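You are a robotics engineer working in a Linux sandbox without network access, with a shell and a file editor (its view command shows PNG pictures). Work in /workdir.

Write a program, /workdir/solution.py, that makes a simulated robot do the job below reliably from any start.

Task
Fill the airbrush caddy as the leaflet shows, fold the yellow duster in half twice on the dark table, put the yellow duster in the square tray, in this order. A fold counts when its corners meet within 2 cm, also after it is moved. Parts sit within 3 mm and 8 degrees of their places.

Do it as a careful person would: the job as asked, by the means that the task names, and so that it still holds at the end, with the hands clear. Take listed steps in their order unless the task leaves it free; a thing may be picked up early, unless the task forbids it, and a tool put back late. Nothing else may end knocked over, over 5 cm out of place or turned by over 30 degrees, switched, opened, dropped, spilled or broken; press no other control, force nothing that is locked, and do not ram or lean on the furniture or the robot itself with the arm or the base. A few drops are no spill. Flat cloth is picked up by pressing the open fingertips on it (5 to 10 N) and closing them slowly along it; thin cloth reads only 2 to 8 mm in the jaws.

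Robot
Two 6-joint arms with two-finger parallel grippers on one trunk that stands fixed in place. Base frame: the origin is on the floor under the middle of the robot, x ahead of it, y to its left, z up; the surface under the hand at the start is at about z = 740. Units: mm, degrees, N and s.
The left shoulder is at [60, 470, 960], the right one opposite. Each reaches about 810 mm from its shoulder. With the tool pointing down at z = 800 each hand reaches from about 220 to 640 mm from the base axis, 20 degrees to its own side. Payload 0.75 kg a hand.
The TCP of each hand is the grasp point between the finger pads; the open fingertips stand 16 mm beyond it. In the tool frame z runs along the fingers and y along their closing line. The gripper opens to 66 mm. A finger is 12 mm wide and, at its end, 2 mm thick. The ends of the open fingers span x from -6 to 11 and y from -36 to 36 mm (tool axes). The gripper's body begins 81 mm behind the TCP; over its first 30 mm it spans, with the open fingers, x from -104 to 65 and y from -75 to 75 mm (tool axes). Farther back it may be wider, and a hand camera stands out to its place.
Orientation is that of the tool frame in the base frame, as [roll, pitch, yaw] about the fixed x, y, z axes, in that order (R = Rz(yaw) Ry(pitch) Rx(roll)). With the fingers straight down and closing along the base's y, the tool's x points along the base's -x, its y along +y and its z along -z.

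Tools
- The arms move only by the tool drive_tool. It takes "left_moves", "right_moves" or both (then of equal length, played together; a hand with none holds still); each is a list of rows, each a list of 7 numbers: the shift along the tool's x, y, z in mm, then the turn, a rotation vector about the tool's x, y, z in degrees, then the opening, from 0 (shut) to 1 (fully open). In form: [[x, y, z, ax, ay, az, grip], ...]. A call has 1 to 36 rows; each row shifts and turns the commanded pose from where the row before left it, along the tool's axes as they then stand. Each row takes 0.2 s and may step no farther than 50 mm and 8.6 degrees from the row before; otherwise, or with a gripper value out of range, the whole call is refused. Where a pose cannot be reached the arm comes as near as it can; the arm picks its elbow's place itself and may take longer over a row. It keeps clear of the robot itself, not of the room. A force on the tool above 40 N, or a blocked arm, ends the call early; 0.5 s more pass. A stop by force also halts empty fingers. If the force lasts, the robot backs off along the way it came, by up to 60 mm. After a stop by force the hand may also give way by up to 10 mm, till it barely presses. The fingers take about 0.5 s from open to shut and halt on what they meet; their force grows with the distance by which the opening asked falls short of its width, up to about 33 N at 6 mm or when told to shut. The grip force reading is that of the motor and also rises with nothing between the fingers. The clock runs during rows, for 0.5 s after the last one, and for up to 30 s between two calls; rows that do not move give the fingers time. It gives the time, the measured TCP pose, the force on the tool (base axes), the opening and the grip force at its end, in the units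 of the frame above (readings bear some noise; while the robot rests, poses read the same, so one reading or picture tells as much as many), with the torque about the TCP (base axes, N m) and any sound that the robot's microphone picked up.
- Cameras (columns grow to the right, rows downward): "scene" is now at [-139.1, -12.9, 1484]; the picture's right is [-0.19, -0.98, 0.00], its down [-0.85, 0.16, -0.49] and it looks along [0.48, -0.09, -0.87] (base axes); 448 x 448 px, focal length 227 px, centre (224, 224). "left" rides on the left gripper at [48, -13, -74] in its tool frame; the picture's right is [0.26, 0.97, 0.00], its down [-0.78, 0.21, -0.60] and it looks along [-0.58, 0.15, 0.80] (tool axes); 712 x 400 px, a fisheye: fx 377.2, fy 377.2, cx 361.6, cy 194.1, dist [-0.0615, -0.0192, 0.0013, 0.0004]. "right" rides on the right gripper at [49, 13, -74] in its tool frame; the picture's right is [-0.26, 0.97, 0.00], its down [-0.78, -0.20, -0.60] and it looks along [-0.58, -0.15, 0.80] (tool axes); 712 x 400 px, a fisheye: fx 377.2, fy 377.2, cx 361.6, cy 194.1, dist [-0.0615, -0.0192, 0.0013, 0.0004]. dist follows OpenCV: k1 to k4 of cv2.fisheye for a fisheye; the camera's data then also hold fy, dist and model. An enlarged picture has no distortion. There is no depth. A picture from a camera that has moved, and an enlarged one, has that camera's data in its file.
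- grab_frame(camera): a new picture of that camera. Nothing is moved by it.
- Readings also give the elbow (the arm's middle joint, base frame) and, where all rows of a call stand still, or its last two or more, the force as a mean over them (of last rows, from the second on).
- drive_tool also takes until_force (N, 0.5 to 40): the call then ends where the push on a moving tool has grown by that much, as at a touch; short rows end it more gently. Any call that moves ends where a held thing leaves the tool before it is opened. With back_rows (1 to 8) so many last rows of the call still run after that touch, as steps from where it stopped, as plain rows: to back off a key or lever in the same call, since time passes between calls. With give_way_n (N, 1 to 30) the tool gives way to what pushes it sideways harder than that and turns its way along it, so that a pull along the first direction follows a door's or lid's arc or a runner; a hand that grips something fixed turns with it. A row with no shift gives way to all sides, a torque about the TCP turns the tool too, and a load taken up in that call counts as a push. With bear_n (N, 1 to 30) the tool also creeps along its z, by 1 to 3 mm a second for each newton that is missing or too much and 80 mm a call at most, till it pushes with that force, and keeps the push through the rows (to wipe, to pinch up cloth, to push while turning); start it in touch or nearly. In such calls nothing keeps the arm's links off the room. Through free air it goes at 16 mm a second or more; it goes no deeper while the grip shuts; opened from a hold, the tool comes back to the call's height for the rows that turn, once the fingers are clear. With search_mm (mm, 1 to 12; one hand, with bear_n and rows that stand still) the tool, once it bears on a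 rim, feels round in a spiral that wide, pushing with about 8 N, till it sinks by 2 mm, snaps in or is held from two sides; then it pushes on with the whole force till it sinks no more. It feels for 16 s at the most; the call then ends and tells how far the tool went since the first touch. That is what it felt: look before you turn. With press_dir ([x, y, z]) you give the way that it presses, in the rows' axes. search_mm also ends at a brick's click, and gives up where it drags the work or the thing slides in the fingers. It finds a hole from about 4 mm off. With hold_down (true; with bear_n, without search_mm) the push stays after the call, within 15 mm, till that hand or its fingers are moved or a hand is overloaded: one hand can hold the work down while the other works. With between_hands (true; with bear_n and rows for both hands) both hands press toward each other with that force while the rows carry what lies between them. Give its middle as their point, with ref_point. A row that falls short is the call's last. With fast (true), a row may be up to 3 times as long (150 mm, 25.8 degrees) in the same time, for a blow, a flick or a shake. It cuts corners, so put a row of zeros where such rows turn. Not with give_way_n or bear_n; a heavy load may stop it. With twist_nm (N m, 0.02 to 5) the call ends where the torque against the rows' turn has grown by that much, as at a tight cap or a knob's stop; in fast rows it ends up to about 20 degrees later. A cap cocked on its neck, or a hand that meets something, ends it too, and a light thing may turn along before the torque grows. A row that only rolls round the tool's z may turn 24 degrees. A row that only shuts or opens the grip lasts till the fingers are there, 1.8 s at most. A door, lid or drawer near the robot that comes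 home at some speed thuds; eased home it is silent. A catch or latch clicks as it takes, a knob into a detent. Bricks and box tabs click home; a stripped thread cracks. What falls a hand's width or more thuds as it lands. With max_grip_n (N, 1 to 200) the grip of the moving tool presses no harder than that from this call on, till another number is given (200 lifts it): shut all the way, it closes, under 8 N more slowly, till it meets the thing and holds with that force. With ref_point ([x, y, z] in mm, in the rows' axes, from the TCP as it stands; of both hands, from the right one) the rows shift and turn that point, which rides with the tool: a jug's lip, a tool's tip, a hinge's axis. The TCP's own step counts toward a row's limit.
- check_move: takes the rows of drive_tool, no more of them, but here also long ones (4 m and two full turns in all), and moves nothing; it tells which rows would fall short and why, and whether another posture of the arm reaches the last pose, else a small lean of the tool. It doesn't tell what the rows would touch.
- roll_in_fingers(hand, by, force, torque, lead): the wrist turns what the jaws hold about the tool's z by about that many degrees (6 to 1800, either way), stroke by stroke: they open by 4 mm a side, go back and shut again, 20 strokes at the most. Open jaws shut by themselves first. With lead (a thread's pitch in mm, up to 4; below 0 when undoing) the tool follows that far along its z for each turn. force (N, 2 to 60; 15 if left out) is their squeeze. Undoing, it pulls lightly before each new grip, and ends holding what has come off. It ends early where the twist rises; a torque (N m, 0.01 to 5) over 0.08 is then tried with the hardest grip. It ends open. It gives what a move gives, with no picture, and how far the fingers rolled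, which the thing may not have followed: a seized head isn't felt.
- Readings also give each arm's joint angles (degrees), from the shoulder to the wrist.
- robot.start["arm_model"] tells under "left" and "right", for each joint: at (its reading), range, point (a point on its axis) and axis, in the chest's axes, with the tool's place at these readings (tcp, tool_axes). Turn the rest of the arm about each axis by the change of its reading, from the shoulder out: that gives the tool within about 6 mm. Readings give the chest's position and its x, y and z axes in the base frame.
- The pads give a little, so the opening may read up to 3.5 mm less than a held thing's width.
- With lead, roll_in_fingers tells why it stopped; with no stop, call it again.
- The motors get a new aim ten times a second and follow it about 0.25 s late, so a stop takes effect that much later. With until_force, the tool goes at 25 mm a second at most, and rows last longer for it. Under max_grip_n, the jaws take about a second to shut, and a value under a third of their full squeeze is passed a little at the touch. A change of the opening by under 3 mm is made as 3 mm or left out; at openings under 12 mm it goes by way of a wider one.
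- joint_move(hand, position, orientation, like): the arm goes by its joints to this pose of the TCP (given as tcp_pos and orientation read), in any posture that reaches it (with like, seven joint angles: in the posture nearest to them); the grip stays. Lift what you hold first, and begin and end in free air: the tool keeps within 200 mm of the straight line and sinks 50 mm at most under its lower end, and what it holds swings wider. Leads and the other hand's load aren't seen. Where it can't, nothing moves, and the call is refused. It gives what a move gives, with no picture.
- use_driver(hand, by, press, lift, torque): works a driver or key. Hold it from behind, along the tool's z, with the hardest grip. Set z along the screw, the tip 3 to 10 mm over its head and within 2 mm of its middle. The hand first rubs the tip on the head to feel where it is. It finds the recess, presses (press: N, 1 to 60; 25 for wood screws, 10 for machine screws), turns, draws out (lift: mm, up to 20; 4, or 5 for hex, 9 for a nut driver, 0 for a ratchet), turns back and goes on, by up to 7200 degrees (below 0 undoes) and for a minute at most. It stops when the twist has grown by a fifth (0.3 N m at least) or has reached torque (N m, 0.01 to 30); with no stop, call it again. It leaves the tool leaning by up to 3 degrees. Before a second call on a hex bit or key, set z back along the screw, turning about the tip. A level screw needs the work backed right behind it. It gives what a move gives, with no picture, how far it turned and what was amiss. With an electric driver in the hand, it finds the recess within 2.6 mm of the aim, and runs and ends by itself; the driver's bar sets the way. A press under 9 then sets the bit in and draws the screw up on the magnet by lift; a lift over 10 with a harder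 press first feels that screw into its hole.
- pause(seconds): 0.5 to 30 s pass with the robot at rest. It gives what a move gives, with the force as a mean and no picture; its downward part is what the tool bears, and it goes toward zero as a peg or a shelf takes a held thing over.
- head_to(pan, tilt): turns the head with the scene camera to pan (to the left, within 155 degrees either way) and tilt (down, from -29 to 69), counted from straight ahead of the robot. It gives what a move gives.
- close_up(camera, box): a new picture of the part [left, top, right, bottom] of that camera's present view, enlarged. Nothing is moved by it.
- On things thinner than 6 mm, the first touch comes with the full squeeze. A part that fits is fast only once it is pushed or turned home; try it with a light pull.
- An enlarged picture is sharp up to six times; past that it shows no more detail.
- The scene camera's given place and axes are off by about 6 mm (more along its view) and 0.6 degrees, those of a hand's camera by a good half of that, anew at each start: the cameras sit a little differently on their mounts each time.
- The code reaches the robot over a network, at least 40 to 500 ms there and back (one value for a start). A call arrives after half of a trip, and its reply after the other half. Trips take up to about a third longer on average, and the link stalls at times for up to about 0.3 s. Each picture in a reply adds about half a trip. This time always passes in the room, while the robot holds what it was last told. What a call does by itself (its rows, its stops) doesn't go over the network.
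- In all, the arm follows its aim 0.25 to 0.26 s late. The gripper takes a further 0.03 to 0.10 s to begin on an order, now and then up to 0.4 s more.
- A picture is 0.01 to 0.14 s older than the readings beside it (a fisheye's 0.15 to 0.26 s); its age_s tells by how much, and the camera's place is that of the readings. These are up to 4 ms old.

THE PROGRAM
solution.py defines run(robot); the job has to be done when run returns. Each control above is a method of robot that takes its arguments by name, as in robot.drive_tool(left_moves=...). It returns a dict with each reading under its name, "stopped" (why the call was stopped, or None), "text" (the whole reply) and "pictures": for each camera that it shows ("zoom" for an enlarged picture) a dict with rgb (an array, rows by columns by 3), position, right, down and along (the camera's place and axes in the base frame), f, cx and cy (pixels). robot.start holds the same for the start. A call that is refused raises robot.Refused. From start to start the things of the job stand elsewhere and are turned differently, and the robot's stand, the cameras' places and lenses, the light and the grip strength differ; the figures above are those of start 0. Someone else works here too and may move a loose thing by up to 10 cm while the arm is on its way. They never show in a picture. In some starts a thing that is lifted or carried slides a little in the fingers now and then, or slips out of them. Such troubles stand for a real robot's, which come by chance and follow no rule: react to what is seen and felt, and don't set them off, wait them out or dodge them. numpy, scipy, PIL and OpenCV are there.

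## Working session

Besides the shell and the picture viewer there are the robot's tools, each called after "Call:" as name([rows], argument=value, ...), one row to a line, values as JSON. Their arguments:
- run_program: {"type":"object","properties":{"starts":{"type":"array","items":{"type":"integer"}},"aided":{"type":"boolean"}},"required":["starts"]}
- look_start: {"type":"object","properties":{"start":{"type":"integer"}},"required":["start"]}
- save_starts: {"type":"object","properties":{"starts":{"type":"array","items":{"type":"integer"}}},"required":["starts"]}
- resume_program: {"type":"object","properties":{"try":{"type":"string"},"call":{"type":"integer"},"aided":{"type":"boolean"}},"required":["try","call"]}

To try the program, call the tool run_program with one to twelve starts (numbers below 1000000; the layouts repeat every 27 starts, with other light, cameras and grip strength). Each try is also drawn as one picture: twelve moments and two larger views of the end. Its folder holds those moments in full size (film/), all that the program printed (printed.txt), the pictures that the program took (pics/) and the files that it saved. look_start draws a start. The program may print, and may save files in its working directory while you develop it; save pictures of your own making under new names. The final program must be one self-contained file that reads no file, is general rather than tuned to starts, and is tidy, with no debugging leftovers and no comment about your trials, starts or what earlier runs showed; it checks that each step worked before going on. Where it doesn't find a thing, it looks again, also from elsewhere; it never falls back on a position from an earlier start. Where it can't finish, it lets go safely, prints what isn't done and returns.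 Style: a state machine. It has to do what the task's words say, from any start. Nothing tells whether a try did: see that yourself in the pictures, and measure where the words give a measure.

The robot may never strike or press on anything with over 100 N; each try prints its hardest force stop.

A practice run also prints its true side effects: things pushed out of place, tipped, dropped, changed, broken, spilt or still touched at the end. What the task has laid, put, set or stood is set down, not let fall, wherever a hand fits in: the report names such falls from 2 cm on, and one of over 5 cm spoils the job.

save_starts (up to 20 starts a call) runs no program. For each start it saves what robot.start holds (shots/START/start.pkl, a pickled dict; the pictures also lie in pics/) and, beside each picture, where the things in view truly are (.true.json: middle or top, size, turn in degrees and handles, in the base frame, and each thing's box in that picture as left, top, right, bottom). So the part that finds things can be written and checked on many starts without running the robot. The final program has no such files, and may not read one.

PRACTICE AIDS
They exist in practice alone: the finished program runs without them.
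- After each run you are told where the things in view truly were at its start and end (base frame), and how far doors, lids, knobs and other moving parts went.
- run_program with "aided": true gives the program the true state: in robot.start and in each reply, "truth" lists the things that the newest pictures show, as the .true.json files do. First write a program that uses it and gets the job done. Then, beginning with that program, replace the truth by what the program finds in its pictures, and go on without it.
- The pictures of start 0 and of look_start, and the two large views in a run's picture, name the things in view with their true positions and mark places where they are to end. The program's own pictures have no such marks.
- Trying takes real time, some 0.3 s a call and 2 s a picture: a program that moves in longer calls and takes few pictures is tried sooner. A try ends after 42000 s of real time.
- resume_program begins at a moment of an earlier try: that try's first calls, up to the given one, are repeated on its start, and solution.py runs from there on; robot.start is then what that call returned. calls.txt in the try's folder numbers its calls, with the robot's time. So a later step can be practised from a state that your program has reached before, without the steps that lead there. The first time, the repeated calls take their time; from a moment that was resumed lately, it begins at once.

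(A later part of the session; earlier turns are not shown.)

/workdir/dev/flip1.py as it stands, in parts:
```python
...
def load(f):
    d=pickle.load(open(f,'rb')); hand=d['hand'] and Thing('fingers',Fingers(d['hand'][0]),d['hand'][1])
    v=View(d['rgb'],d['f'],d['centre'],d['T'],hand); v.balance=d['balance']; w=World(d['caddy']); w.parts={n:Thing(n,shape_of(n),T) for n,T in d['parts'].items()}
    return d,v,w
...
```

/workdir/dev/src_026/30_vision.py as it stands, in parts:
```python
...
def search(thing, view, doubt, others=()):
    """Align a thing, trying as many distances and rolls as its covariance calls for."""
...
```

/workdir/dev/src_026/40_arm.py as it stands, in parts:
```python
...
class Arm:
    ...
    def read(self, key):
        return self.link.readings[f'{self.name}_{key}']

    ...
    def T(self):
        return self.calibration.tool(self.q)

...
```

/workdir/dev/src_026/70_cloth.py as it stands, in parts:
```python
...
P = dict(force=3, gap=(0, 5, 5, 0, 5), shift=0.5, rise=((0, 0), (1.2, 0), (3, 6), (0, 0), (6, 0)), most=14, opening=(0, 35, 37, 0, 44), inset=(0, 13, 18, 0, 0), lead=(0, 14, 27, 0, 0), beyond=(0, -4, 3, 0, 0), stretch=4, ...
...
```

```bash
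cd /workdir; for d in runs/027_start16*; do echo == $d; grep  "TRIAL\|RES\|overhang\|touch" $d/notes.txt | sed 's/^\[[0-9]* [0-9]*s\] //; s/, \[(1[0-9].*-5)\])//; s/, \[(2[0-9].*-5)\])//; s/corner ahead.out.z//' | awk '/TRIAL/{printf "\n"} {printf "%s ", $0}' | sed 's/TRIAL//; s/touch \(\[[^]]*\]\) \[[^]]*\]/\1/; s/  */ /g; s/RES//g' | cut -c1-210; done
```

```text
== runs/027_start1674

 t1 (8, 40, [(4, 0), (5, 4), (7, 8), (10, 11), (14, 12)] 0 [-3.48 -0.81]  held open 7.8 [ 1.46 6.31 -1.44] z 23.0 top 38.0 
 t2 (16, 40, [(4, 0), (17, 13)] 1 
 t3 (0, 40, [(4, 0), (6, 6), (10, 13), (17, 18)] 1 [-4.1 0.25]  top open 39.9 [ 32.35 14.85 -17.17] z 1.0 top 11.0  held open 0.0 [ 21.21 15.87 -23.67] z 1.0 top 6.0 
 t4 (16, 40, [(1.5, 0), (14.5, 13)] 0 [-6.4 -0.91]  held open 2.4 [ 0.66 -0.53 -1.03] z 24.0 top 48.0 
== runs/027_start1675

 t1 (16, 40, [(4, 0), (5, 4), (7, 8), (10, 11), (14, 12)] 0 [-5.36 -1.48]  held open 0.0 [ 17.56 13.67 -21.05] z 1.0 top 2.0 
 t2 (0, 40, [(1.5, 0), (3.5, 6), (7.5, 13), (14.5, 18)] 1 [-4.83 -0.84]  top open 40.0 [ 35.14 13.21 -15.44] z 1.0 top 2.0  held open 1.9 [ 23.24 13. -12.4 ] z 1.0 top 23.0 
 t3 (8, 40, [(4, 0), (6, 6), (10, 13), (17, 18)] 1 [-5.69 -1.41]  top open 40.0 [ 36.65 10.87 -17.55] z 1.0 top 7.0  held open 0.0 [ 26.44 8.9 -21.82] z 1.0 top 5.0 
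 t4 (0, 40, [(4, 0), (17, 13)] 0 [-4.26 -0.36]  held open 0.0 [ 21.85 15.2 -22.74] z 1.0 top 5.0 overhang 17.22 [ 275.76 -238.76 721. ] 
 s0 (10, 50, [(-1, -14), (3, -5), (8, 3), (16, 4)] False  held open 0.0 [ 11.95 10.25 -45.4 ] z -18.0 top 25.0 
 s1 (30, 50, [(-1, -14), (3, -5), (8, 3), (16, 4)] True 
== runs/027_start1676

 t1 (0, 40, [(1.5, 0), (14.5, 13)] 0 [-4.07 -0.52]  held open 0.0 [ 16.39 18.18 -22.27] z 1.0 top 2.0 
 t2 (8, 40, [(1.5, 0), (3.5, 6), (7.5, 13), (14.5, 18)] 1 [-5.18 -1.26]  top open 39.9 [ 33.32 9.5 -16.11] z 4.0 top 4.0  held open 0.0 [ 19.94 5.59 -16.66] z 3.0 top 3.0 
 t3 (16, 40, [(4, 0), (6, 6), (10, 13), (17, 18)] 1 [-4.82 -1.73]  top open 39.9 [ 36.18 13.14 -20.77] z 1.0 top 3.0  held open 0.0 [ 21.17 15.22 -21.78] z 1.0 top 3.0 
 t4 (8, 40, [(4, 0), (17, 13)] 0 [-5.47 -1.59]  held open 7.2 [3.69 0.36 0.11] z 23.0 top 40.0 overhang 10.2 [ 295. -209.75 708. ] 
 s0 (0, 50, [(-1, -14), (3, -5), (8, 3), (16, 4)] True  top open 49.8 [ 29.49 17.76 -33.36] z -29.0 top 22.0  held open 0.0 [ 3.13 17.84 -52.05] z -29.0 top 22.0 
 s1 (20, 50, [(-1, -14), (3, -5), (8, 3), (16, 4)] False  held open 0.0 [ -5.3 15.02 -55.64] z -29.0 top 22.0 
== runs/027_start1677

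 t1 (8, 40, [(1.5, 0), (14.5, 13)] 0 [-6.28 -2.16]  held open 0.0 [ 19.09 20.96 -23.11] z 1.0 top 2.0 
 t2 (16, 40, [(1.5, 0), (3.5, 6), (7.5, 13), (14.5, 18)] 1 
 t3 (0, 40, [(1.5, 0), (2.5, 4), (4.5, 8), (7.5, 11), (11.5, 12)] 1 [-4.95 -0.54]  top open 40.0 [ 28.89 17.35 -10.14] z 1.0 top 2.0  held open 0.0 [ 9.44 19.47 -22.55] z 1.0 top 2.0 
 t4 (16, 40, [(4, 0), (17, 13)] 0 [-4.98 -1.73]  held open 7.0 [9.55 0.66 1.07] z 22.0 top 38.0 overhang -2.8 [ 301.24 -309.51 706. ] overhang -6.8 [ 305.24 -303.51 694. ] 
 s0 (0, 50, [(-1, -14), (3, -5), (8, 3), (16, 4)] False 
 s1 (20, 50, [(-1, -14), (3, -5), (8, 3), (16, 4)] True  top open 49.8 [ 33.6 8.88 -48.8 ] z -36.0 top 28.0  held open 2.5 [ 13.63 11.4 -48.25] z -22.0 top 37.0 
== runs/027_start1678

 t1 (16, 40, [(1.5, 0), (14.5, 13)] 0 [-6.27 -1.45]  held open 0.0 [ 15.43 15.58 -22.46] z 1.0 top 2.0 
 t2 (0, 40, [(4, 0), (6, 6), (10, 13), (17, 18)] 1 [-5.34 -1.22]  top open 40.0 [ 34.99 13.72 -12.91] z 2.0 top 4.0  held open 2.2 [ 19.92 16.13 -14.61] z 1.0 top 27.0 
 t3 (8, 40, [(1.5, 0), (2.5, 4), (4.5, 8), (7.5, 11), (11.5, 12)] 1 [-6.09 -1.48]  top open 39.7 [15.98 11.44 2.69] z 16.0 top 24.0  held open 8.6 [3.1 7.14 0.11] z 21.0 top 35.0 
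 t4 (0, 40, [(1.5, 0), (3.5, 6), (7.5, 13), (14.5, 18)] 0 [-4.28 -0.35]  held open 2.2 [16.82 9.14 -3.49] z 20.0 top 33.0 
== runs/027_start1679

 t1 (0, 40, [(4, 0), (17, 13)] 0 [-4.83 -0.11]  held open 0.0 [ 17.76 14.9 -24.03] z 1.0 top 3.0 
 t2 (8, 40, [(4, 0), (6, 6), (10, 13), (17, 18)] 1 [-5.77 -0.91] 
 t3 (16, 40, [(1.5, 0), (2.5, 4), (4.5, 8), (7.5, 11), (11.5, 12)] 1 [-5.46 -0.89]  top open 39.8 [ 27.71 12.95 -13.73] z 1.0 top 3.0  held open 0.0 [ 13.37 14.73 -24.86] z 1.0 top 3.0 
 t4 (8, 40, [(1.5, 0), (3.5, 6), (7.5, 13), (14.5, 18)] 0 [-5.11 -1. ]  held open 0.0 [ 18.47 13.8 -19.81] z 4.0 top 4.0 overhang 18.26 [ 330.5 -153. 737. ] overhang 18.26 [ 330.5 -153. 737. ] 
 s0 (10, 50, [(-1, -14), (3, -5), (8, 3), (16, 4)] False  held open 7.0 [2.72 6.69 0.48] z 26.0 top 40.0 
 s1 (30, 50, [(-1, -14), (3, -5), (8, 3), (16, 4)] True  top open 50.0 [ 25.5 5.71 -47.64] z -31.0 top 19.0  held open 0.0 [ 3.24 5.7 -55.94] z -31.0 top 19.0 
== runs/027_start1681

 t1 (16, 40, [(4, 0), (17, 13)] 0 [-6.41 -1.26]  held open 0.0 [ 21.19 34.9 -24.25] z 1.0 top 2.0 
 t2 (0, 40, [(1.5, 0), (2.5, 4), (4.5, 8), (7.5, 11), (11.5, 12)] 1 [-5.38 0.69]  top open 40.0 [48.94 16.2 -8.56] z 1.0 top 3.0  held open 2.5 [ 26.59 16.49 -10.98] z 7.0 top 29.0 
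 t3 (8, 40, [(4, 0), (5, 4), (7, 8), (10, 11), (14, 12)] 1 [-5.49 -1.18]  top open 40.0 [17.4 29.76 -0.07] z 13.0 top 24.0  held open 8.6 [ 3.34 26.79 -1.1 ] z 21.0 top 36.0 
 t4 (0, 40, [(4, 0), (6, 6), (10, 13), (17, 18)] 0 [-4.69 -0.24]  held open 0.0 [ 43.25 15.95 -21.5 ] z 1.0 top 7.0 overhang 15.21 [ 283.21 -224.78 728. ] 
 s0 (10, 50, [(-1, -14), (3, -5), (8, 3), (16, 4)] False  held open 0.0 [ 10.08 29.02 -37.23] z -11.0 top 22.0 
 s1 (30, 50, [(-1, -14), (3, -5), (8, 3), (16, 4)] True 
== runs/027_start1682

 t1 (0, 40, [(1.5, 0), (3.5, 6), (7.5, 13), (14.5, 18)] 0 [-3.79 0.38]  held open 0.0 [ 17.75 15.61 -25.61] z 1.0 top 2.0 
 t2 (8, 40, [(1.5, 0), (2.5, 4), (4.5, 8), (7.5, 11), (11.5, 12)] 1 
 t3 (16, 40, [(4, 0), (5, 4), (7, 8), (10, 11), (14, 12)] 1 [-4.18 -0.52]  top open 40.0 [ 34.79 12.84 -16.27] z 1.0 top 2.0  held open 0.0 [ 25.11 15.31 -25.32] z 1.0 top 2.0 
 t4 (8, 40, [(4, 0), (6, 6), (10, 13), (17, 18)] 0 [-5.19 -0.36]  held open 0.0 [ 23.14 14.27 -22.72] z 1.0 top 2.0 overhang 14.97 [ 330.25 -104.5 736. ] overhang 13.97 [ 331.25 -104.5 736. ] 
 s0 (0, 50, [(-1, -14), (3, -5), (8, 3), (16, 4)] True  top open 49.6 [38.2 11.82 -6.14] z -2.0 top 4.0  held open 0.0 [ 12.26 12.93 -28.4 ] z -2.0 top 3.0 
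 s1 (20, 50, [(-1, -14), (3, -5), (8, 3), (16, 4)] False  held open 1.6 [ 5.59 5.08 12.01] z 40.0 top 40.0 
== runs/027_start1683

 t1 (8, 40, [(1.5, 0), (3.5, 6), (7.5, 13), (14.5, 18)] 0 [-4.79 -1.25]  held open 7.0 [ 2.06 6.95 -0.04] z 23.0 top 37.0 
 t2 (16, 40, [(1.5, 0), (2.5, 4), (4.5, 8), (7.5, 11), (11.5, 12)] 1 
 t3 (0, 40, [(1.5, 0), (14.5, 13)] 1 [-5.42 0.13]  top open 39.9 [ 29.43 18.05 -10.37] z 2.0 top 10.0  held open 0.0 [ 20.88 17.61 -24.82] z 1.0 top 4.0 
 t4 (16, 40, [(4, 0), (6, 6), (10, 13), (17, 18)] 0 [-5.68 -1.34]  held open 2.3 [ 3.02 4.4 -0.7 ] z 22.0 top 37.0 overhang 13.26 [ 292. -143.26 741. ] 
 s0 (0, 50, [(-1, -14), (3, -5), (8, 3), (16, 4)] False  held open 9.0 [ 2.06 12.74 -3.08] z 21.0 top 33.0 
 s1 (20, 50, [(-1, -14), (3, -5), (8, 3), (16, 4)] True  top open 49.8 [29.61 15.9 9.34] z 20.0 top 27.0  held open 1.8 [12.84 22.41 22.95] z 48.0 top 48.0 
== runs/027_start1684

 t1 (16, 40, [(1.5, 0), (3.5, 6), (7.5, 13), (14.5, 18)] 0 [-6.98 -0.86]  held open 0.0 [ 18.46 14.19 -23.11] z 1.0 top 2.0 
 t2 (0, 40, [(4, 0), (5, 4), (7, 8), (10, 11), (14, 12)] 1 [-5. 0.22]  top open 39.8 [ 34.49 12.85 -11.79] z 1.0 top 2.0  held open 2.2 [ 12.7 18.2 -11.59] z 4.0 top 26.0 
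 t3 (8, 40, [(1.5, 0), (14.5, 13)] 1 [-6.35 -0.95]  top open 40.0 [18. 8.93 1.83] z 17.0 top 26.0  held open 7.5 [ 3.56 4.48 -0.61] z 23.0 top 37.0 
 t4 (0, 40, [(1.5, 0), (2.5, 4), (4.5, 8), (7.5, 11), (11.5, 12)] 0 [-5.34 0.24]  held open 0.0 [ 15.25 20.3 -24.57] z 1.0 top 6.0 overhang 11.32 [ 336.25 -242. 721. ] overhang 12.32 [ 335.25 -243. 713. ] 
 s0 (0, 50, [(-1, -14), (3, -5), (8, 3), (16, 4)] True  top open 50.5 [ 40.73 9.36 -27.4 ] z -24.0 top 14.0  held open 0.0 [ 12.35 9.83 -48.59] z -24.0 top 14.0 
 s1 (20, 50, [(-1, -14), (3, -5), (8, 3), (16, 4)] False  held open 0.0 [ 8.97 9.29 -49.96] z -24.0 top 14.0 
== runs/027_start1687

 t1 (16, 40, [(4, 0), (6, 6), (10, 13), (17, 18)] 0 [-6.07 -1.29]  held open 0.0 [ 19.83 15.73 -22.6 ] z 1.0 top 2.0 
 t2 (0, 40, [(1.5, 0), (14.5, 13)] 1 [-5.95 0.18]  top open 40.0 [ 33.61 14.14 -11.33] z 1.0 top 2.0  held open 0.2 [ 26.12 12.13 -16.68] z 1.0 top 2.0 
 t3 (8, 40, [(4, 0), (17, 13)] 1 [-4.75 -1.47]  top open 40.0 [ 36.84 12.37 -12.73] z 1.0 top 2.0  held open 0.0 [ 20.59 12.86 -21.3 ] z 1.0 top 2.0 
 t4 (0, 40, [(4, 0), (5, 4), (7, 8), (10, 11), (14, 12)] 0 [-3.73 -0.34]  held open 0.0 [ 19.03 13.23 -19.56] z 1.0 top 2.0 overhang 15.88 [ 290.99 -153.51 722. ] 
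 s0 (10, 50, [(-1, -14), (3, -5), (8, 3), (16, 4)] False  held open 0.0 [ 10.17 9.75 -43.6 ] z -17.0 top 15.0 
 s1 (30, 50, [(-1, -14), (3, -5), (8, 3), (16, 4)] True 
== runs/027_start1689

 t1 (8, 40, [(1.5, 0), (2.5, 4), (4.5, 8), (7.5, 11), (11.5, 12)] 0 [-5.64 -2.08]  held open 8.5 [ 2.59 5.04 -2.26] z 22.0 top 39.0 
 t2 (16, 40, [(1.5, 0), (14.5, 13)] 1 
 t3 (0, 40, [(1.5, 0), (3.5, 6), (7.5, 13), (14.5, 18)] 1 [-5.9 -0.56]  top open 40.0 [ 32.69 14.06 -16.91] z 1.0 top 8.0  held open 0.0 [ 18.25 12.89 -22.92] z 1.0 top 5.0 
 t4 (16, 40, [(4, 0), (5, 4), (7, 8), (10, 11), (14, 12)] 0 [-6.7 -1.73]  held open 8.6 [3.07 4.24 0.58] z 23.0 top 37.0 overhang 12.24 [ 288. -308.5 719. ] 
 s0 (0, 50, [(-1, -14), (3, -5), (8, 3), (16, 4)] False  held open 0.0 [ 12.68 10.57 -36.69] z -14.0 top 3.0 
 s1 (20, 50, [(-1, -14), (3, -5), (8, 3), (16, 4)] True  top open 49.9 [ 32.78 5.01 -27.04] z -14.0 top 3.0  held open 0.0 [ 10.34 9.65 -39.44] z -14.0 top 3.0 
```

```bash
cd /workdir/dev; cat ov.py; ls ../runs | grep 026; ls ../runs/026_start1381/ov | grep "_c_" | tail -32 | tr '\n' ' '; for s in 1381 1443 1547 1582; do echo; echo $s; grep -h "TRUTH 2 \(held\|at 40\|laid\|opened\|stroked\|smoothed\)\|TRUTH quarter" ../runs/026_start$s/notes.txt | cut -c1-190; done
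```

```text
import sys,glob,cv2,numpy as np
# usage: ov.py size run:pattern ...
size=int(sys.argv[1]); ims=[]
for a in sys.argv[2:]:
    r,pats=a.split(':')
    for p in pats.split(','):
        for f in sorted(glob.glob(f'/workdir/runs/{r}/ov/*{p}*.jpg')): ims.append(cv2.resize(cv2.imread(f),(size,size),interpolation=cv2.INTER_AREA))
cols=min(len(ims),2000//size); ims+=[ims[0]*0]*(-len(ims)%cols)
cv2.imwrite('/workdir/dev/a.png',np.vstack([np.hstack(ims[i:i+cols]) for i in range(0,len(ims),cols)]))
026_start1381
026_start1413
026_start1443
026_start1463
026_start1522
026_start1547
026_start1582
026_start1658
026_start3030
026_start3038
026_start3039
026_start3047
241_122_c_half.jpg 244_123_c_2_edge.jpg 245_124_c_2_edge.jpg 249_125_c_2_before.jpg 264_127_c_half.jpg 267_128_c_2_edge.jpg 268_129_c_2_edge.jpg 272_130_c_2_before.jpg 276_131_c_2_held.jpg 277_132_c_2_held.jpg 279_133_c_2_under.jpg 280_134_c_2_taken.jpg 281_135_c_2_taken.jpg 282_136_c_2_taken.jpg 284_137_c_2_risen.jpg 285_138_c_2_corner.jpg 286_139_c_2_corner.jpg 288_140_c_2_corner.jpg 289_141_c_2_corner.jpg 293_142_c_2_at_66.jpg 295_143_c_2_at_40.jpg 296_144_c_2_corner.jpg 297_145_c_2_corner.jpg 300_146_c_2_laid.jpg 301_147_c_2_laid.jpg 304_148_c_2_opened.jpg 305_149_c_2_opened.jpg 309_150_c_2_stroked.jpg 310_151_c_2_stroked.jpg 312_152_c_2_smoothed.jpg 313_153_c_2_smoothed.jpg 324_155_c_quarter.jpg 
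1381
[227 514s] TRUTH 2 held [[532, -24, 741], [304, -49, 759], [300, -47, 767], [527, -32, 755]] 0.5 770.0 pairs 16.88 9.17 all 234.58
[277 622s] TRUTH 2 held [[522, -21, 741], [295, -45, 758], [293, -42, 755], [518, -29, 755]] 0.47 775.0 pairs 16.61 4.69 all 230.39
[295 651s] TRUTH 2 at 40 [[473, -14, 741], [430, -15, 792], [428, -12, 789], [468, -21, 755]] 0.24 804.0 pairs 16.43 4.69 all 66.72
[301 658s] TRUTH 2 laid [[473, -13, 741], [446, -12, 761], [444, -9, 758], [467, -13, 750]] 0.24 773.0 pairs 10.82 4.69 all 33.85
[305 664s] TRUTH 2 opened [[473, -13, 741], [460, -15, 761], [486, -5, 754], [469, -13, 743]] 0.28 769.0 pairs 4.47 28.72 all 28.72
[310 672s] TRUTH 2 stroked [[475, -14, 740], [482, -14, 747], [487, -6, 754], [471, -14, 741]] 0.28 769.0 pairs 4.12 11.75 all 22.11
[313 676s] TRUTH 2 smoothed [[475, -14, 741], [476, -12, 757], [489, -6, 754], [471, -14, 743]] 0.28 769.0 pairs 4.47 14.63 all 22.56
[323 693s] TRUTH quarter [[475, -14, 741], [476, -12, 757], [489, -6, 754], [471, -14, 743]] 0.28 769.0 pairs 4.47 14.63 all 22.56

1443
[220 380s] TRUTH 2 held [[547, -4, 741], [304, -18, 763], [306, -19, 758], [527, 2, 753]] 0.49 770.0 pairs 24.08 5.48 all 244.4
[238 400s] TRUTH 2 at 40 [[505, -2, 741], [451, 10, 793], [451, 9, 788], [487, 7, 753]] 0.28 799.0 pairs 23.43 5.1 all 75.92
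[244 404s] TRUTH 2 laid [[507, -4, 741], [469, 10, 762], [469, 9, 757], [489, 11, 747]] 0.28 776.0 pairs 24.19 5.1 all 45.62
[248 408s] TRUTH 2 opened [[506, -3, 741], [478, 13, 754], [488, 7, 759], [489, 11, 747]] 0.27 775.0 pairs 22.83 12.69 all 34.77
[254 417s] TRUTH 2 stroked [[507, -3, 741], [479, 13, 752], [497, 4, 755], [490, 11, 745]] 0.28 775.0 pairs 22.38 20.35 all 34.07
[257 419s] TRUTH 2 smoothed [[507, -3, 741], [479, 13, 754], [496, 7, 757], [490, 12, 746]] 0.28 774.0 pairs 23.22 18.28 all 34.77
[269 435s] TRUTH quarter [[507, -3, 741], [479, 13, 754], [496, 7, 757], [490, 12, 746]] 0.28 774.0 pairs 23.22 18.28 all 34.77

1547
[191 339s] TRUTH 2 held [[617, 31, 741], [386, -3, 754], [383, -11, 770], [610, -19, 746]] 0.44 775.0 pairs 50.73 18.14 all 239.5
[208 359s] TRUTH 2 at 40 [[525, 37, 741], [479, 18, 778], [480, 19, 799], [515, -13, 750]] 0.24 800.0 pairs 51.78 21.05 all 75.58
[214 363s] TRUTH 2 laid [[525, 37, 741], [491, 20, 755], [494, 21, 773], [516, -11, 747]] 0.24 775.0 pairs 49.2 18.28 all 49.2
[218 367s] TRUTH 2 opened [[525, 37, 741], [499, 14, 777], [521, 19, 765], [516, -12, 744]] 0.24 777.0 pairs 49.91 25.55 all 50.01
[224 374s] TRUTH 2 stroked [[525, 37, 740], [526, 21, 746], [529, 16, 744], [517, -11, 744]] 0.25 765.0 pairs 48.83 6.16 all 48.83
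[227 377s] TRUTH 2 smoothed [[526, 36, 741], [520, 24, 758], [531, 16, 745], [517, -12, 744]] 0.25 765.0 pairs 48.93 18.81 all 48.93
[237 391s] TRUTH quarter [[526, 36, 741], [520, 24, 758], [531, 16, 745], [517, -12, 744]] 0.25 765.0 pairs 48.93 18.81 all 48.93

1582
[188 394s] TRUTH 2 held [[587, -37, 741], [340, -49, 760], [346, -41, 766], [579, -39, 754]] 0.51 769.0 pairs 15.39 11.66 all 248.02
[206 418s] TRUTH 2 at 40 [[492, -42, 741], [448, -44, 791], [450, -33, 789], [484, -42, 754]] 0.28 799.0 pairs 15.26 11.36 all 66.63
[212 423s] TRUTH 2 laid [[492, -42, 741], [462, -43, 764], [469, -33, 764], [484, -36, 752]] 0.27 772.0 pairs 14.87 12.21 all 37.82
[216 427s] TRUTH 2 opened [[492, -42, 741], [474, -42, 757], [479, -34, 762], [484, -37, 752]] 0.27 773.0 pairs 14.49 10.68 all 25.96
[223 437s] TRUTH 2 stroked [[494, -45, 740], [475, -38, 753], [483, -32, 746], [487, -34, 744]] 0.28 762.0 pairs 13.64 12.21 all 24.06
[226 440s] TRUTH 2 smoothed [[494, -44, 741], [476, -39, 754], [484, -32, 751], [487, -35, 748]] 0.28 761.0 pairs 13.38 11.05 all 22.76
[236 455s] TRUTH quarter [[494, -44, 741], [476, -39, 754], [484, -32, 751], [487, -35, 748]] 0.28 761.0 pairs 13.38 11.05 all 22.76
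```

```bash
cd /workdir/dev; python ov.py 400 026_start1381:241_122,276_131,300_146,304_148,312_152,324_155 026_start1582:2_held,2_smoothed,c_quarter 026_start1443:2_smoothed,c_quarter 027_start1683:s1_held
```

```text
(no output)
```

View /workdir/dev/a.png

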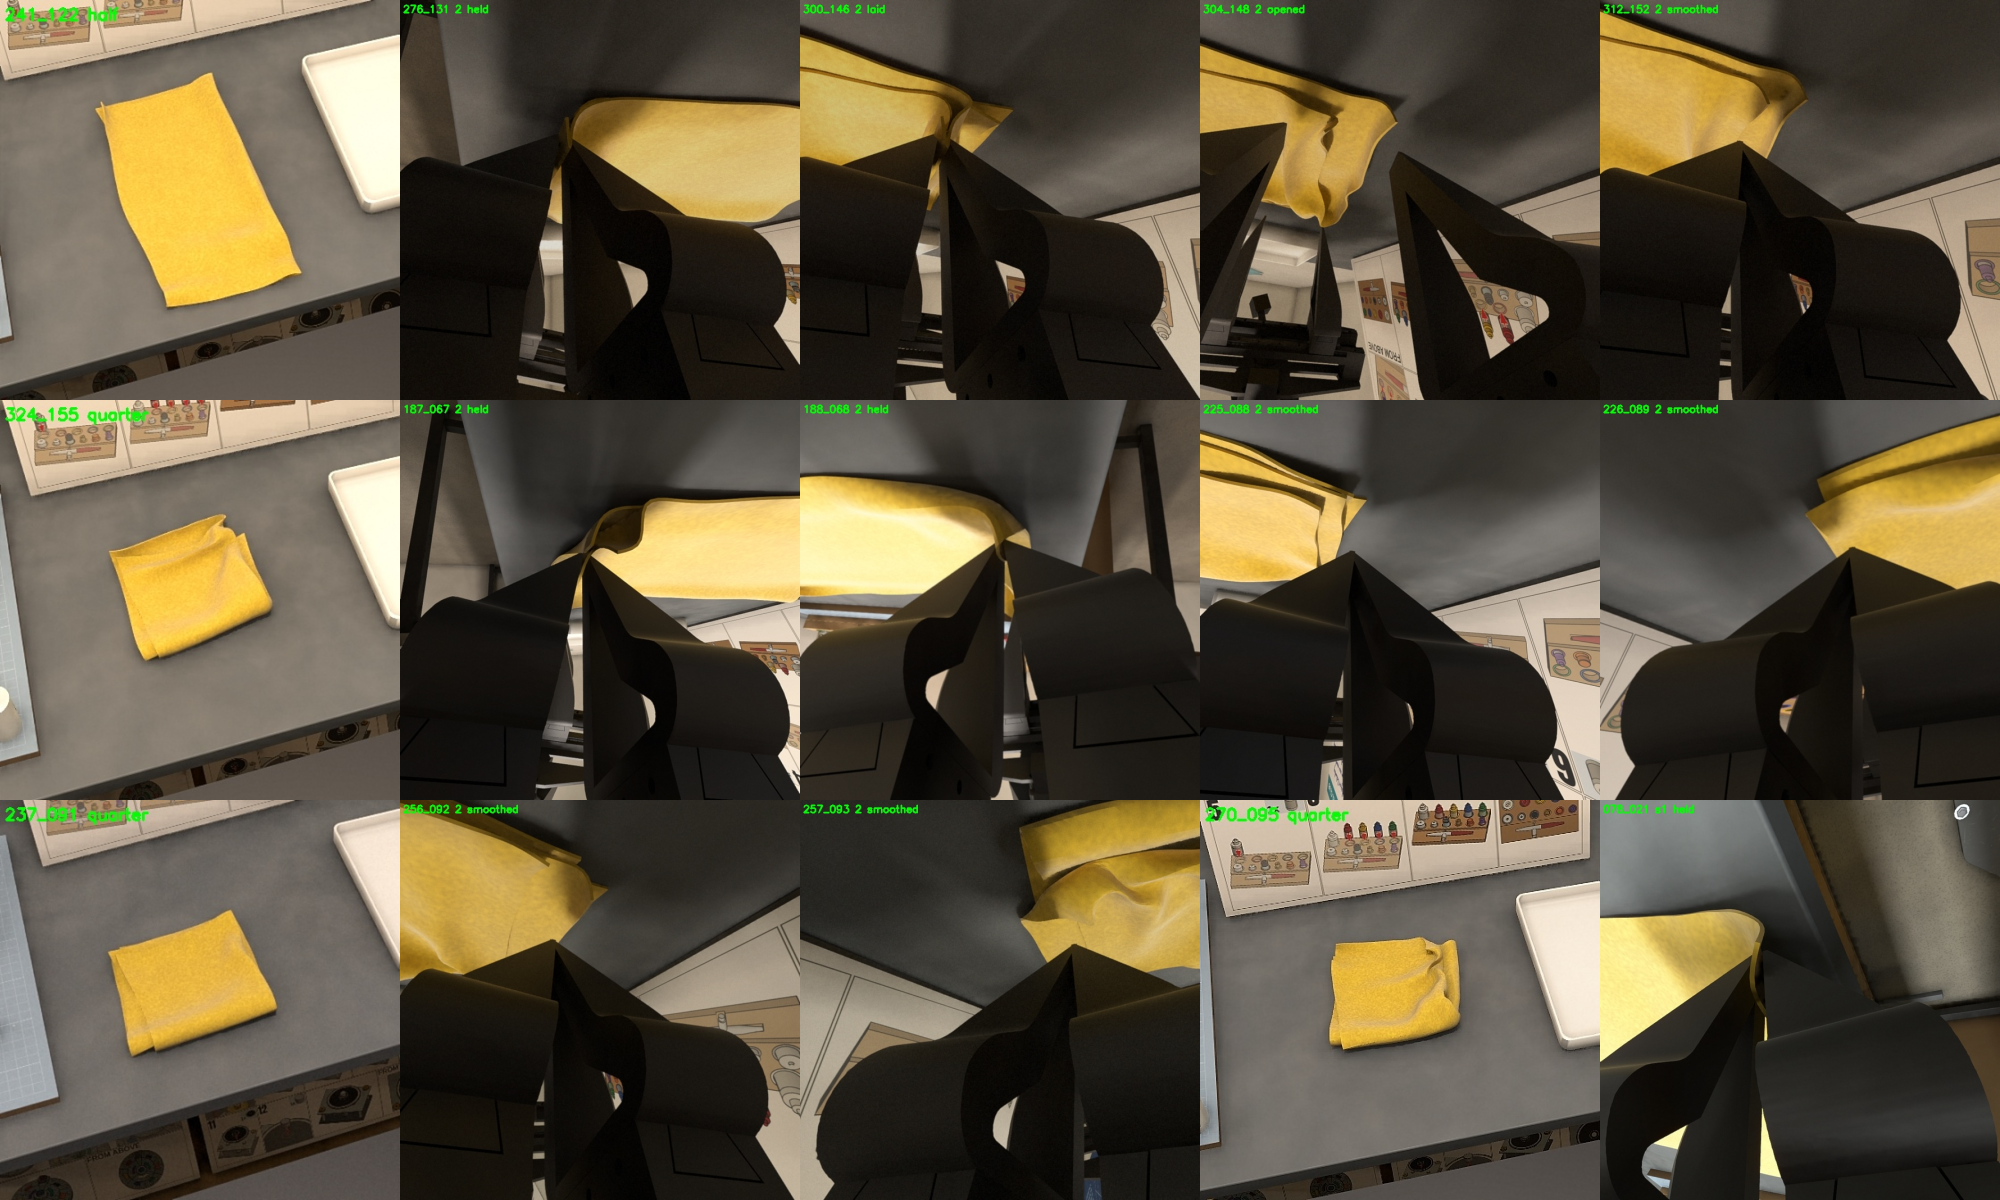

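```bash
cd /workdir/dev; for s in 1463 1658; do echo $s; grep -h "TRUTH half\|TRUTH 2 \(before\|held\|taken\)\|closed \[\|press \[\|tilts\| P " ../runs/026_start$s/notes.txt | cut -c1-170 | awk '!s[$3 $4 $5 $6 $7 $8 $9]++' | sed -n '1p;7,19p'; done; python ov.py 400 026_start1463:2_before 026_start1658:2_before 026_start1463:2_held;  python - <<'E'
import cv2;a=cv2.imread('/workdir/dev/a.png');cv2.imwrite('/workdir/dev/a.png',a[:1200])
E
```

```text
1463
[0 0s] P {'rise': ((0, 0), (1.2, 0), (4, 6), (0, 0), (6, 0)), 'push': 10, 'drop': 9, 'stow': 0}
[161 292s] TRUTH 2 before [[630, -20, 741], [370, -33, 741], [372, -28, 753], [623, -15, 755]] 0.56 755.0 pairs 16.43 13.15 all 260.32
[161 292s] tilts 6.17 4.7 [ 55.  48.  81.  41.  18. -67.  55.  49.  81.  37.  14. -66.]
[161 292s] tilts 6.17 7.83 [  35.   33.  112.   67.   27. -116.   36.   33.  114.   82.   21. -134.]
[162 294s] press [ 0.69  0.64 -1.45  0.1   2.2  12.9 ] [-2.54 -0.1  -1.38 -2.    1.9   9.1 ]
[164 298s] press [-1.95 -2.13  2.56  2.2  -5.2  12.1 ] [-2.95 -0.26 -1.5  -1.2   0.4  11.9 ]
[165 300s] closed [-4.51 -2.29  0.12  2.   -3.9   6.    1.7  33.  ] [-4.03  1.88  0.34  2.9   3.5   5.8   1.8  27.4 ]
[168 302s] TRUTH 2 held [[638, -19, 741], [380, -37, 741], [393, -25, 765], [627, -12, 754]] 0.53 772.0 pairs 18.41 29.82 all 258.63
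[171 305s] TRUTH 2 taken [[623, -26, 741], [365, -46, 744], [394, -23, 796], [613, -19, 754]] 0.52 803.0 pairs 17.83 63.83 all 258.79
[194 332s] TRUTH half [[624, -26, 741], [367, -42, 741], [364, -29, 751], [614, -20, 754]] 0.55 757.0 pairs 17.46 16.67 all 260.21
[203 349s] TRUTH 2 before [[624, -26, 741], [367, -42, 741], [364, -29, 751], [614, -20, 754]] 0.55 757.0 pairs 17.46 16.67 all 260.21
[203 349s] tilts 6.17 6.26 [ 53.  48.  84.  59.  18. -88.  54.  48.  84.  62.  13. -94.]
[203 349s] tilts 6.17 7.83 [ 39.  32. 111.  43.  24. -88.  40.  32. 113.  49.  15. -96.]
[204 351s] press [-1.71 -0.18 -0.93  1.9  -5.3   8.3 ] [-1.14 -2.18 -1.4  -0.4   1.9   7.2 ]
1658
[0 0s] P {'rise': ((0, 0), (1.2, 0), (3, 6.5), (0, 0), (6, 0)), 'push': 10, 'drop': 14, 'stow': 0}
[219 440s] TRUTH 2 before [[623, -28, 741], [363, -38, 741], [364, -44, 752], [619, -33, 753]] 0.54 755.0 pairs 13.6 12.57 all 260.19
[219 440s] tilts 4.64 5.62 [ 53.  47.  84.  49.  19. -69.  53.  48.  84.  46.  15. -70.]
[219 440s] tilts 4.64 9.36 [ 40.  32. 111.  28.  26. -79.  42.  31. 114.  26.  14. -79.]
[220 442s] press [ 0.3   1.54 -1.77 -3.1   3.6  12.8 ] [ 0.05 -0.11 -1.1  -0.2  -1.5  13.3 ]
[222 447s] press [-6.41  0.1  -1.16 -1.2  -1.5   9.  ] [-3.89 -1.11 -1.08 -0.2   1.9  11.  ]
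[223 448s] closed [-5.25  0.49 -0.51  0.8  -1.7   8.9   3.4   3.5 ] [-3.55 -0.43 -0.16  1.8   0.    7.7   2.   18.5 ]
[226 451s] TRUTH 2 held [[625, -22, 741], [368, -44, 741], [384, -42, 753], [616, -24, 753]] 0.51 771.0 pairs 15.13 20.1 all 257.94
[229 455s] TRUTH 2 taken [[606, -16, 741], [349, -51, 741], [376, -39, 785], [597, -17, 753]] 0.51 803.0 pairs 15.03 53.0 all 259.37
[252 488s] TRUTH half [[605, -16, 741], [349, -47, 741], [345, -45, 740], [596, -17, 753]] 0.53 755.0 pairs 15.03 4.58 all 261.61
[261 510s] TRUTH 2 before [[605, -16, 741], [349, -47, 741], [345, -45, 740], [596, -17, 753]] 0.53 755.0 pairs 15.03 4.58 all 261.61
[261 510s] tilts 4.64 7.49 [ 57.  47.  82.  28.  19. -42.  58.  47.  83.  14.  14. -32.]
[261 510s] tilts 4.64 9.36 [  35.   32.  115.   64.   29. -122.   36.   32.  118.   83.   22. -144.]
[262 512s] press [-0.71  2.07 -2.91 -2.3   1.8  11.4 ] [-1.73 -1.1  -2.78  0.9  -0.6   9.  ]
```

View /workdir/dev/a.png

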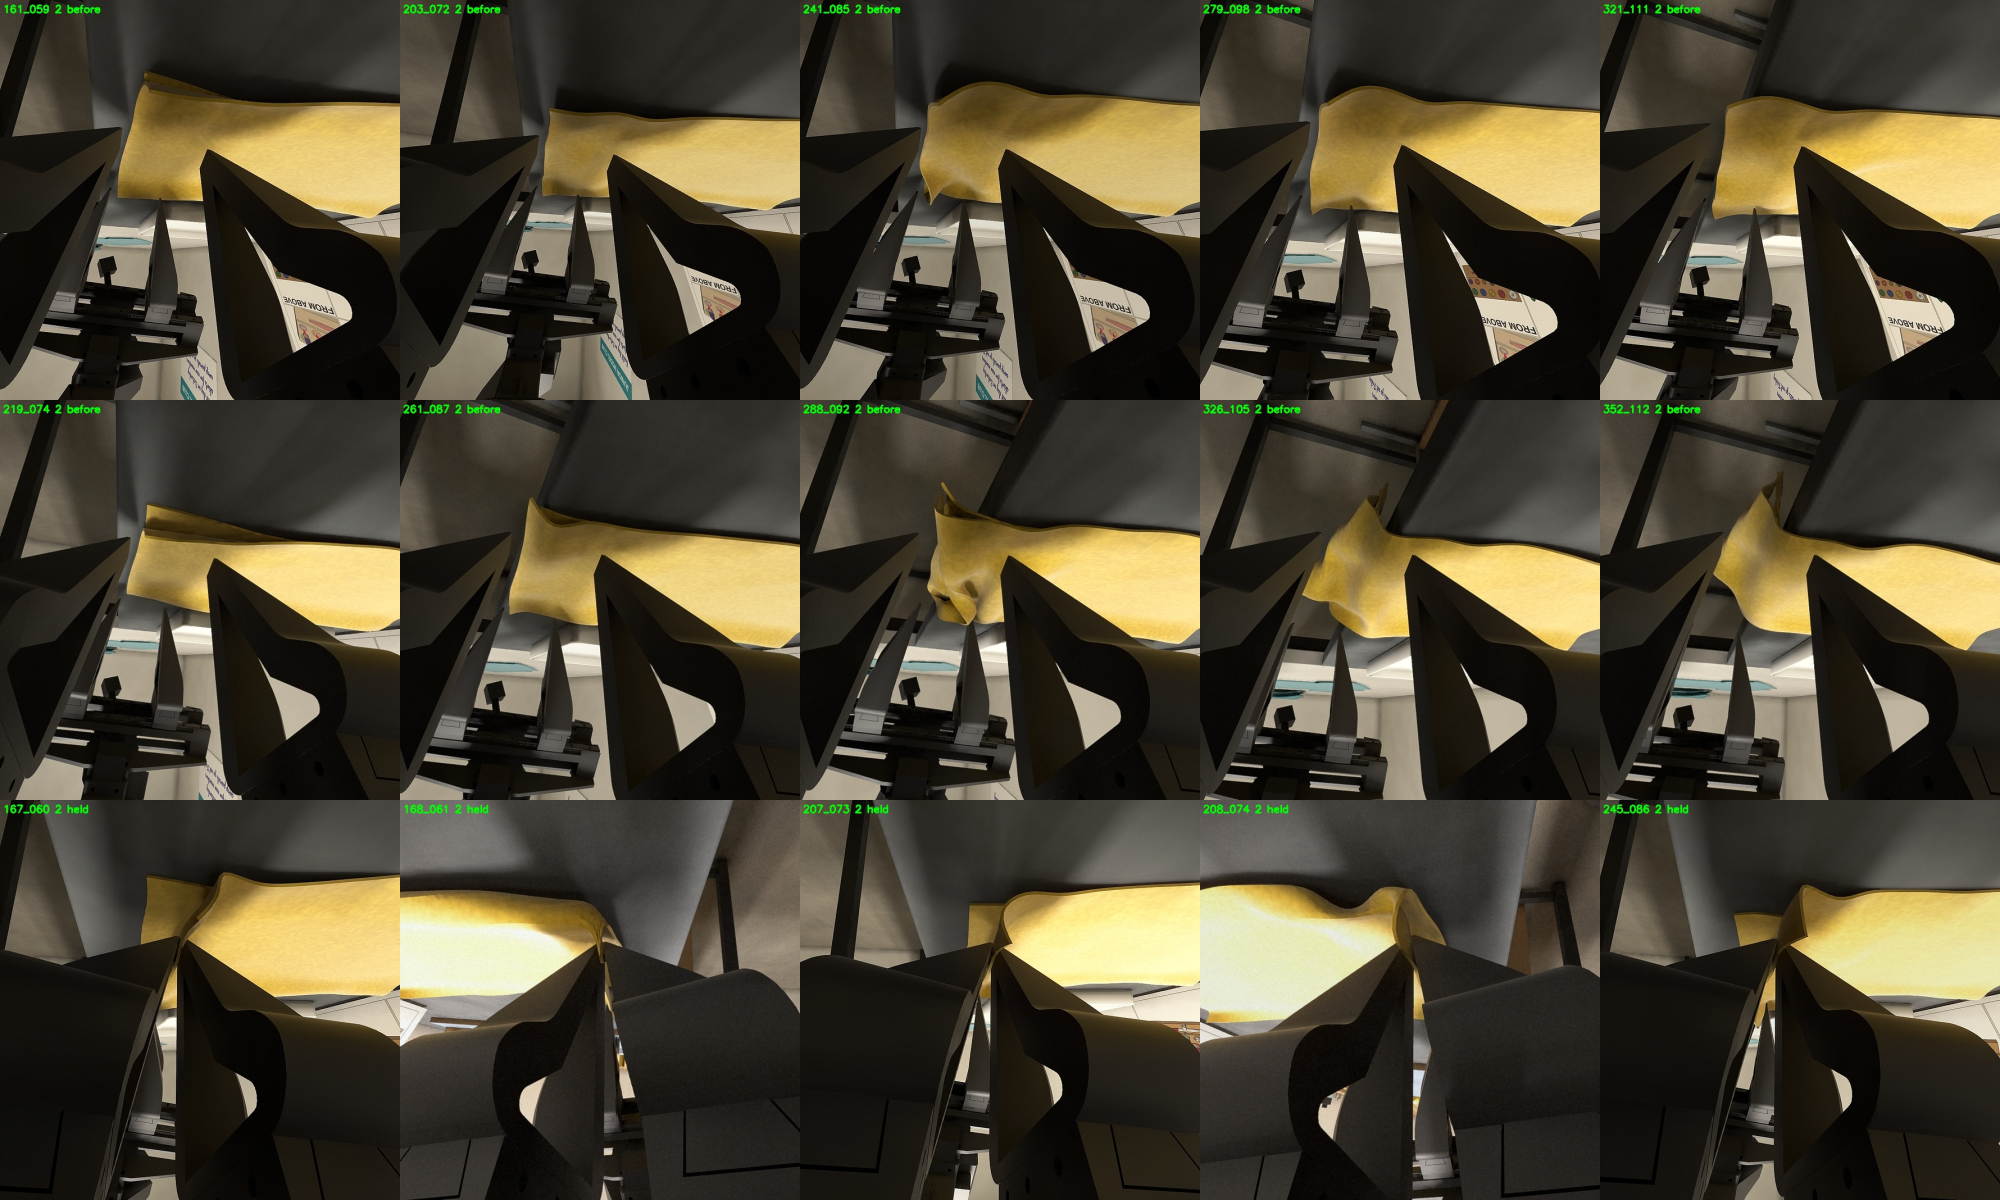

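```bash
cd /workdir/runs; python - <<'E'
import glob,re,pickle,numpy as np,os
np.set_printoptions(precision=0,suppress=True,linewidth=200)
for d in sorted(glob.glob('02[0-6]_start*')+glob.glob('019_start*')):
    if not os.path.exists(d+'/et.pkl'): continue
    f=open(d+'/et.pkl','rb'); R=[]
    try:
        while 1: R.append(pickle.load(f))
    except Exception: pass
    out=[];P=None
    for i,r in enumerate(R):
        if r['tag'].startswith('2 held') and r['c'] is not None and (i==0 or not R[i-1]['tag'].startswith('2 held')):
            c=r['c'];T=r['T'][0];P=r['P']
            lean=np.degrees(np.arcsin(-T[1,2]));tilt=np.degrees(np.arcsin(T[0,2]))
            zz=np.sort(c[:,2]-740); near=c[np.argsort(c[:,0])[:2]]
            out.append(f"{'OK' if near[:,2].min()>749 else '--'} l{lean:.0f} t{tilt:.0f} j{r['jaws'][0]:.1f}")
    if out: print(d,{k:(v[2] if isinstance(v,tuple) else v) for k,v in P.items() if k in('gap','opening','rise','force','inset')},' | '.join(out[:4]))
E
```

```text
019_start390 {'force': 3, 'gap': 5, 'opening': 40, 'inset': 17} OK l31 t5 j3.8
019_start417 {'force': 3, 'gap': 5, 'opening': 46, 'inset': 17} OK l19 t4 j2.5
019_start444 {'force': 3, 'gap': 5, 'opening': 46, 'inset': 17} OK l36 t2 j3.4
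019_start525 {'force': 3, 'gap': 5, 'opening': 40, 'inset': 17} OK l19 t4 j2.5
019_start552 {'force': 3, 'gap': 5, 'opening': 40, 'inset': 17} OK l49 t-6 j0.0
019_start606 {'force': 3, 'gap': 5, 'opening': 46, 'inset': 17} OK l34 t3 j8.4
019_start660 {'force': 3, 'gap': 5, 'opening': 40, 'inset': 17} OK l31 t4 j2.6
020_start183 {'force': 3, 'gap': 5, 'opening': 34, 'inset': 18} -- l31 t4 j2.2
020_start291 {'force': 3, 'gap': 5, 'opening': 34, 'inset': 18} OK l23 t2 j4.3
020_start318 {'force': 3, 'gap': 5, 'opening': 40, 'inset': 18} OK l23 t7 j2.2
021_start768 {'force': 3, 'gap': 5, 'opening': 44, 'inset': 16} -- l23 t6 j1.9 | -- l28 t7 j2.2 | OK l28 t7 j2.6
021_start876 {'force': 3, 'gap': 5, 'opening': 38, 'inset': 22} -- l27 t9 j1.7 | -- l32 t9 j1.9 | -- l28 t9 j1.9
021_start984 {'force': 3, 'gap': 5, 'opening': 38, 'inset': 16} OK l23 t6 j2.7 | OK l27 t6 j2.7 | OK l27 t5 j3.9
022_start957 {'force': 3, 'gap': -4, 'opening': 36, 'inset': 20} -- l39 t-1 j5.1
023_start1027 {'force': 3, 'gap': -3, 'opening': 37, 'inset': 23} -- l35 t3 j3.8
023_start1141 {'force': 3, 'gap': -3, 'opening': 37, 'inset': 17} -- l35 t1 j2.7
023_start1198 {'force': 3, 'gap': -3, 'opening': 32, 'inset': 23} OK l39 t2 j1.9
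023_start1228 {'force': 3, 'gap': -5, 'opening': 32, 'inset': 23} -- l35 t2 j1.8
023_start1259 {'force': 3, 'gap': -3, 'opening': 37, 'inset': 23} -- l43 t2 j3.4
023_start1294 {'force': 3, 'gap': -5, 'opening': 37, 'inset': 23} -- l35 t3 j2.2 | -- l35 t6 j3.6
023_start1317 {'force': 3, 'gap': -3, 'opening': 32, 'inset': 17} -- l35 t4 j1.8
023_start999 {'force': 3, 'gap': -5, 'opening': 32, 'inset': 23} -- l36 t1 j2.8
026_start1381 {'force': 3, 'gap': 5, 'rise': (2, 5), 'opening': 37, 'inset': 18} OK l31 t10 j7.3 | OK l31 t9 j3.1
026_start1413 {'force': 3, 'gap': 5, 'rise': (3, 4.5), 'opening': 37, 'inset': 18} OK l35 t8 j2.7
026_start1443 {'force': 3, 'gap': 5, 'rise': (3, 6.5), 'opening': 37, 'inset': 18} OK l26 t11 j2.2
026_start1463 {'force': 3, 'gap': 5, 'rise': (4, 6), 'opening': 37, 'inset': 18} -- l34 t12 j1.7 | -- l39 t10 j1.7 | -- l35 t11 j1.8 | -- l31 t14 j2.0
026_start1522 {'force': 3, 'gap': 5, 'rise': (3, 4.5), 'opening': 37, 'inset': 18} OK l39 t12 j5.2
026_start1547 {'force': 3, 'gap': 5, 'rise': (3, 6.5), 'opening': 37, 'inset': 18} OK l35 t10 j7.0
026_start1582 {'force': 3, 'gap': 5, 'rise': (4, 6), 'opening': 37, 'inset': 18} OK l34 t12 j2.0
026_start1658 {'force': 3, 'gap': 5, 'rise': (3, 6.5), 'opening': 37, 'inset': 18} -- l35 t9 j1.8 | -- l30 t10 j2.2 | -- l26 t13 j0.0 | -- l26 t12 j0.0
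```

```bash
cd /workdir/runs; python - <<'E'
import glob,re
for d in sorted(glob.glob('02[0-6]_start*')+glob.glob('019_start*')):
    L=open(d+'/notes.txt').read().split('\n'); out=[]; stop=[]; j5=[]
    for l in L:
        if 'tilts' in l:
            v=re.findall(r'-?[\d.]+',l.split('[')[2]); j5.append(int(float(v[10])))
        if 'STOPPED' in l: stop.append(l.split('STOPPED')[1][:60])
        if '2 before' in l and 'TRUTH' in l: stop=[]; j5=[]; b=eval(re.search(r'\[\[.*\]\]',l).group())
        m=re.search(r'TRUTH (\d) held (\[\[.*\]\])',l)
        if m and m.group(1)=='2':
            c=eval(m.group(2)); near=sorted(c)[:2]; r=('OK' if min(p[2] for p in near)>749 else '--')+f' stops {len(stop)} j5 {j5}'
            if not out or last!=l.split(']')[0].split()[1]: out.append(r); S=stop[:1]
            last=l.split(']')[0].split()[1]
        if m and m.group(1)=='1': stop=[]
    if out and d[:3] not in('022','023'): print(d,' | '.join(out),S)
E
grep -h "STOPPED" 026_start1463/notes.txt | head -3 | cut -c1-300
```

```text
019_start390 OK stops 1 j5 [] [' stopped in row 7 (left hand): the held thing left the tool;']
019_start417 OK stops 0 j5 [] []
019_start444 OK stops 0 j5 [] []
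019_start525 OK stops 0 j5 [] []
019_start552 OK stops 0 j5 [] []
019_start606 OK stops 0 j5 [] []
019_start660 OK stops 1 j5 [] [' stopped in row 5 (right hand): the held thing left the tool']
020_start183 -- stops 0 j5 [] []
020_start291 OK stops 0 j5 [] []
020_start318 OK stops 0 j5 [] []
021_start768 -- stops 1 j5 [] | -- stops 1 j5 [] | OK stops 1 j5 [] [' stopped in row 6 (right hand): the force on the tool passed']
021_start876 -- stops 1 j5 [] | -- stops 1 j5 [] | -- stops 0 j5 [] []
021_start984 OK stops 0 j5 [] | OK stops 1 j5 [] | OK stops 1 j5 [] [' stopped in row 7 (right hand): the force on the tool passed']
026_start1381 OK stops 0 j5 [14, 14] | OK stops 0 j5 [13, 14] []
026_start1413 OK stops 2 j5 [14, 14] [' stopped in row 13 (right hand): the force on the tool passe']
026_start1443 OK stops 1 j5 [13, 15] [' stopped in row 8 (right hand): the force on the tool passed']
026_start1463 -- stops 1 j5 [14, 21] | -- stops 0 j5 [13, 15] | -- stops 0 j5 [14, 22] | -- stops 1 j5 [13, 22] [' stopped in row 11 (right hand): the force on the tool passe']
026_start1522 OK stops 0 j5 [14, 18] []
026_start1547 OK stops 0 j5 [13, 15] []
026_start1582 OK stops 0 j5 [13, 19] []
026_start1658 -- stops 1 j5 [15, 14] | -- stops 0 j5 [14, 18] | -- stops 0 j5 [13, 14] | -- stops 0 j5 [13, 15] []
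[163 296s] STOPPED stopped in row 7 (left hand): the force on the tool passed its limit at 40 N (the readings are from after the stop); the commanded pose is now the measured one
[281 460s] STOPPED stopped in row 11 (right hand): the force on the tool passed its limit at 40 N (the readings are from after the stop); the commanded pose is now the measured one
[323 518s] STOPPED stopped in row 9 (right hand): the force on the tool passed its limit at 44 N (the readings are from after the stop); the commanded pose is now the measured one
```

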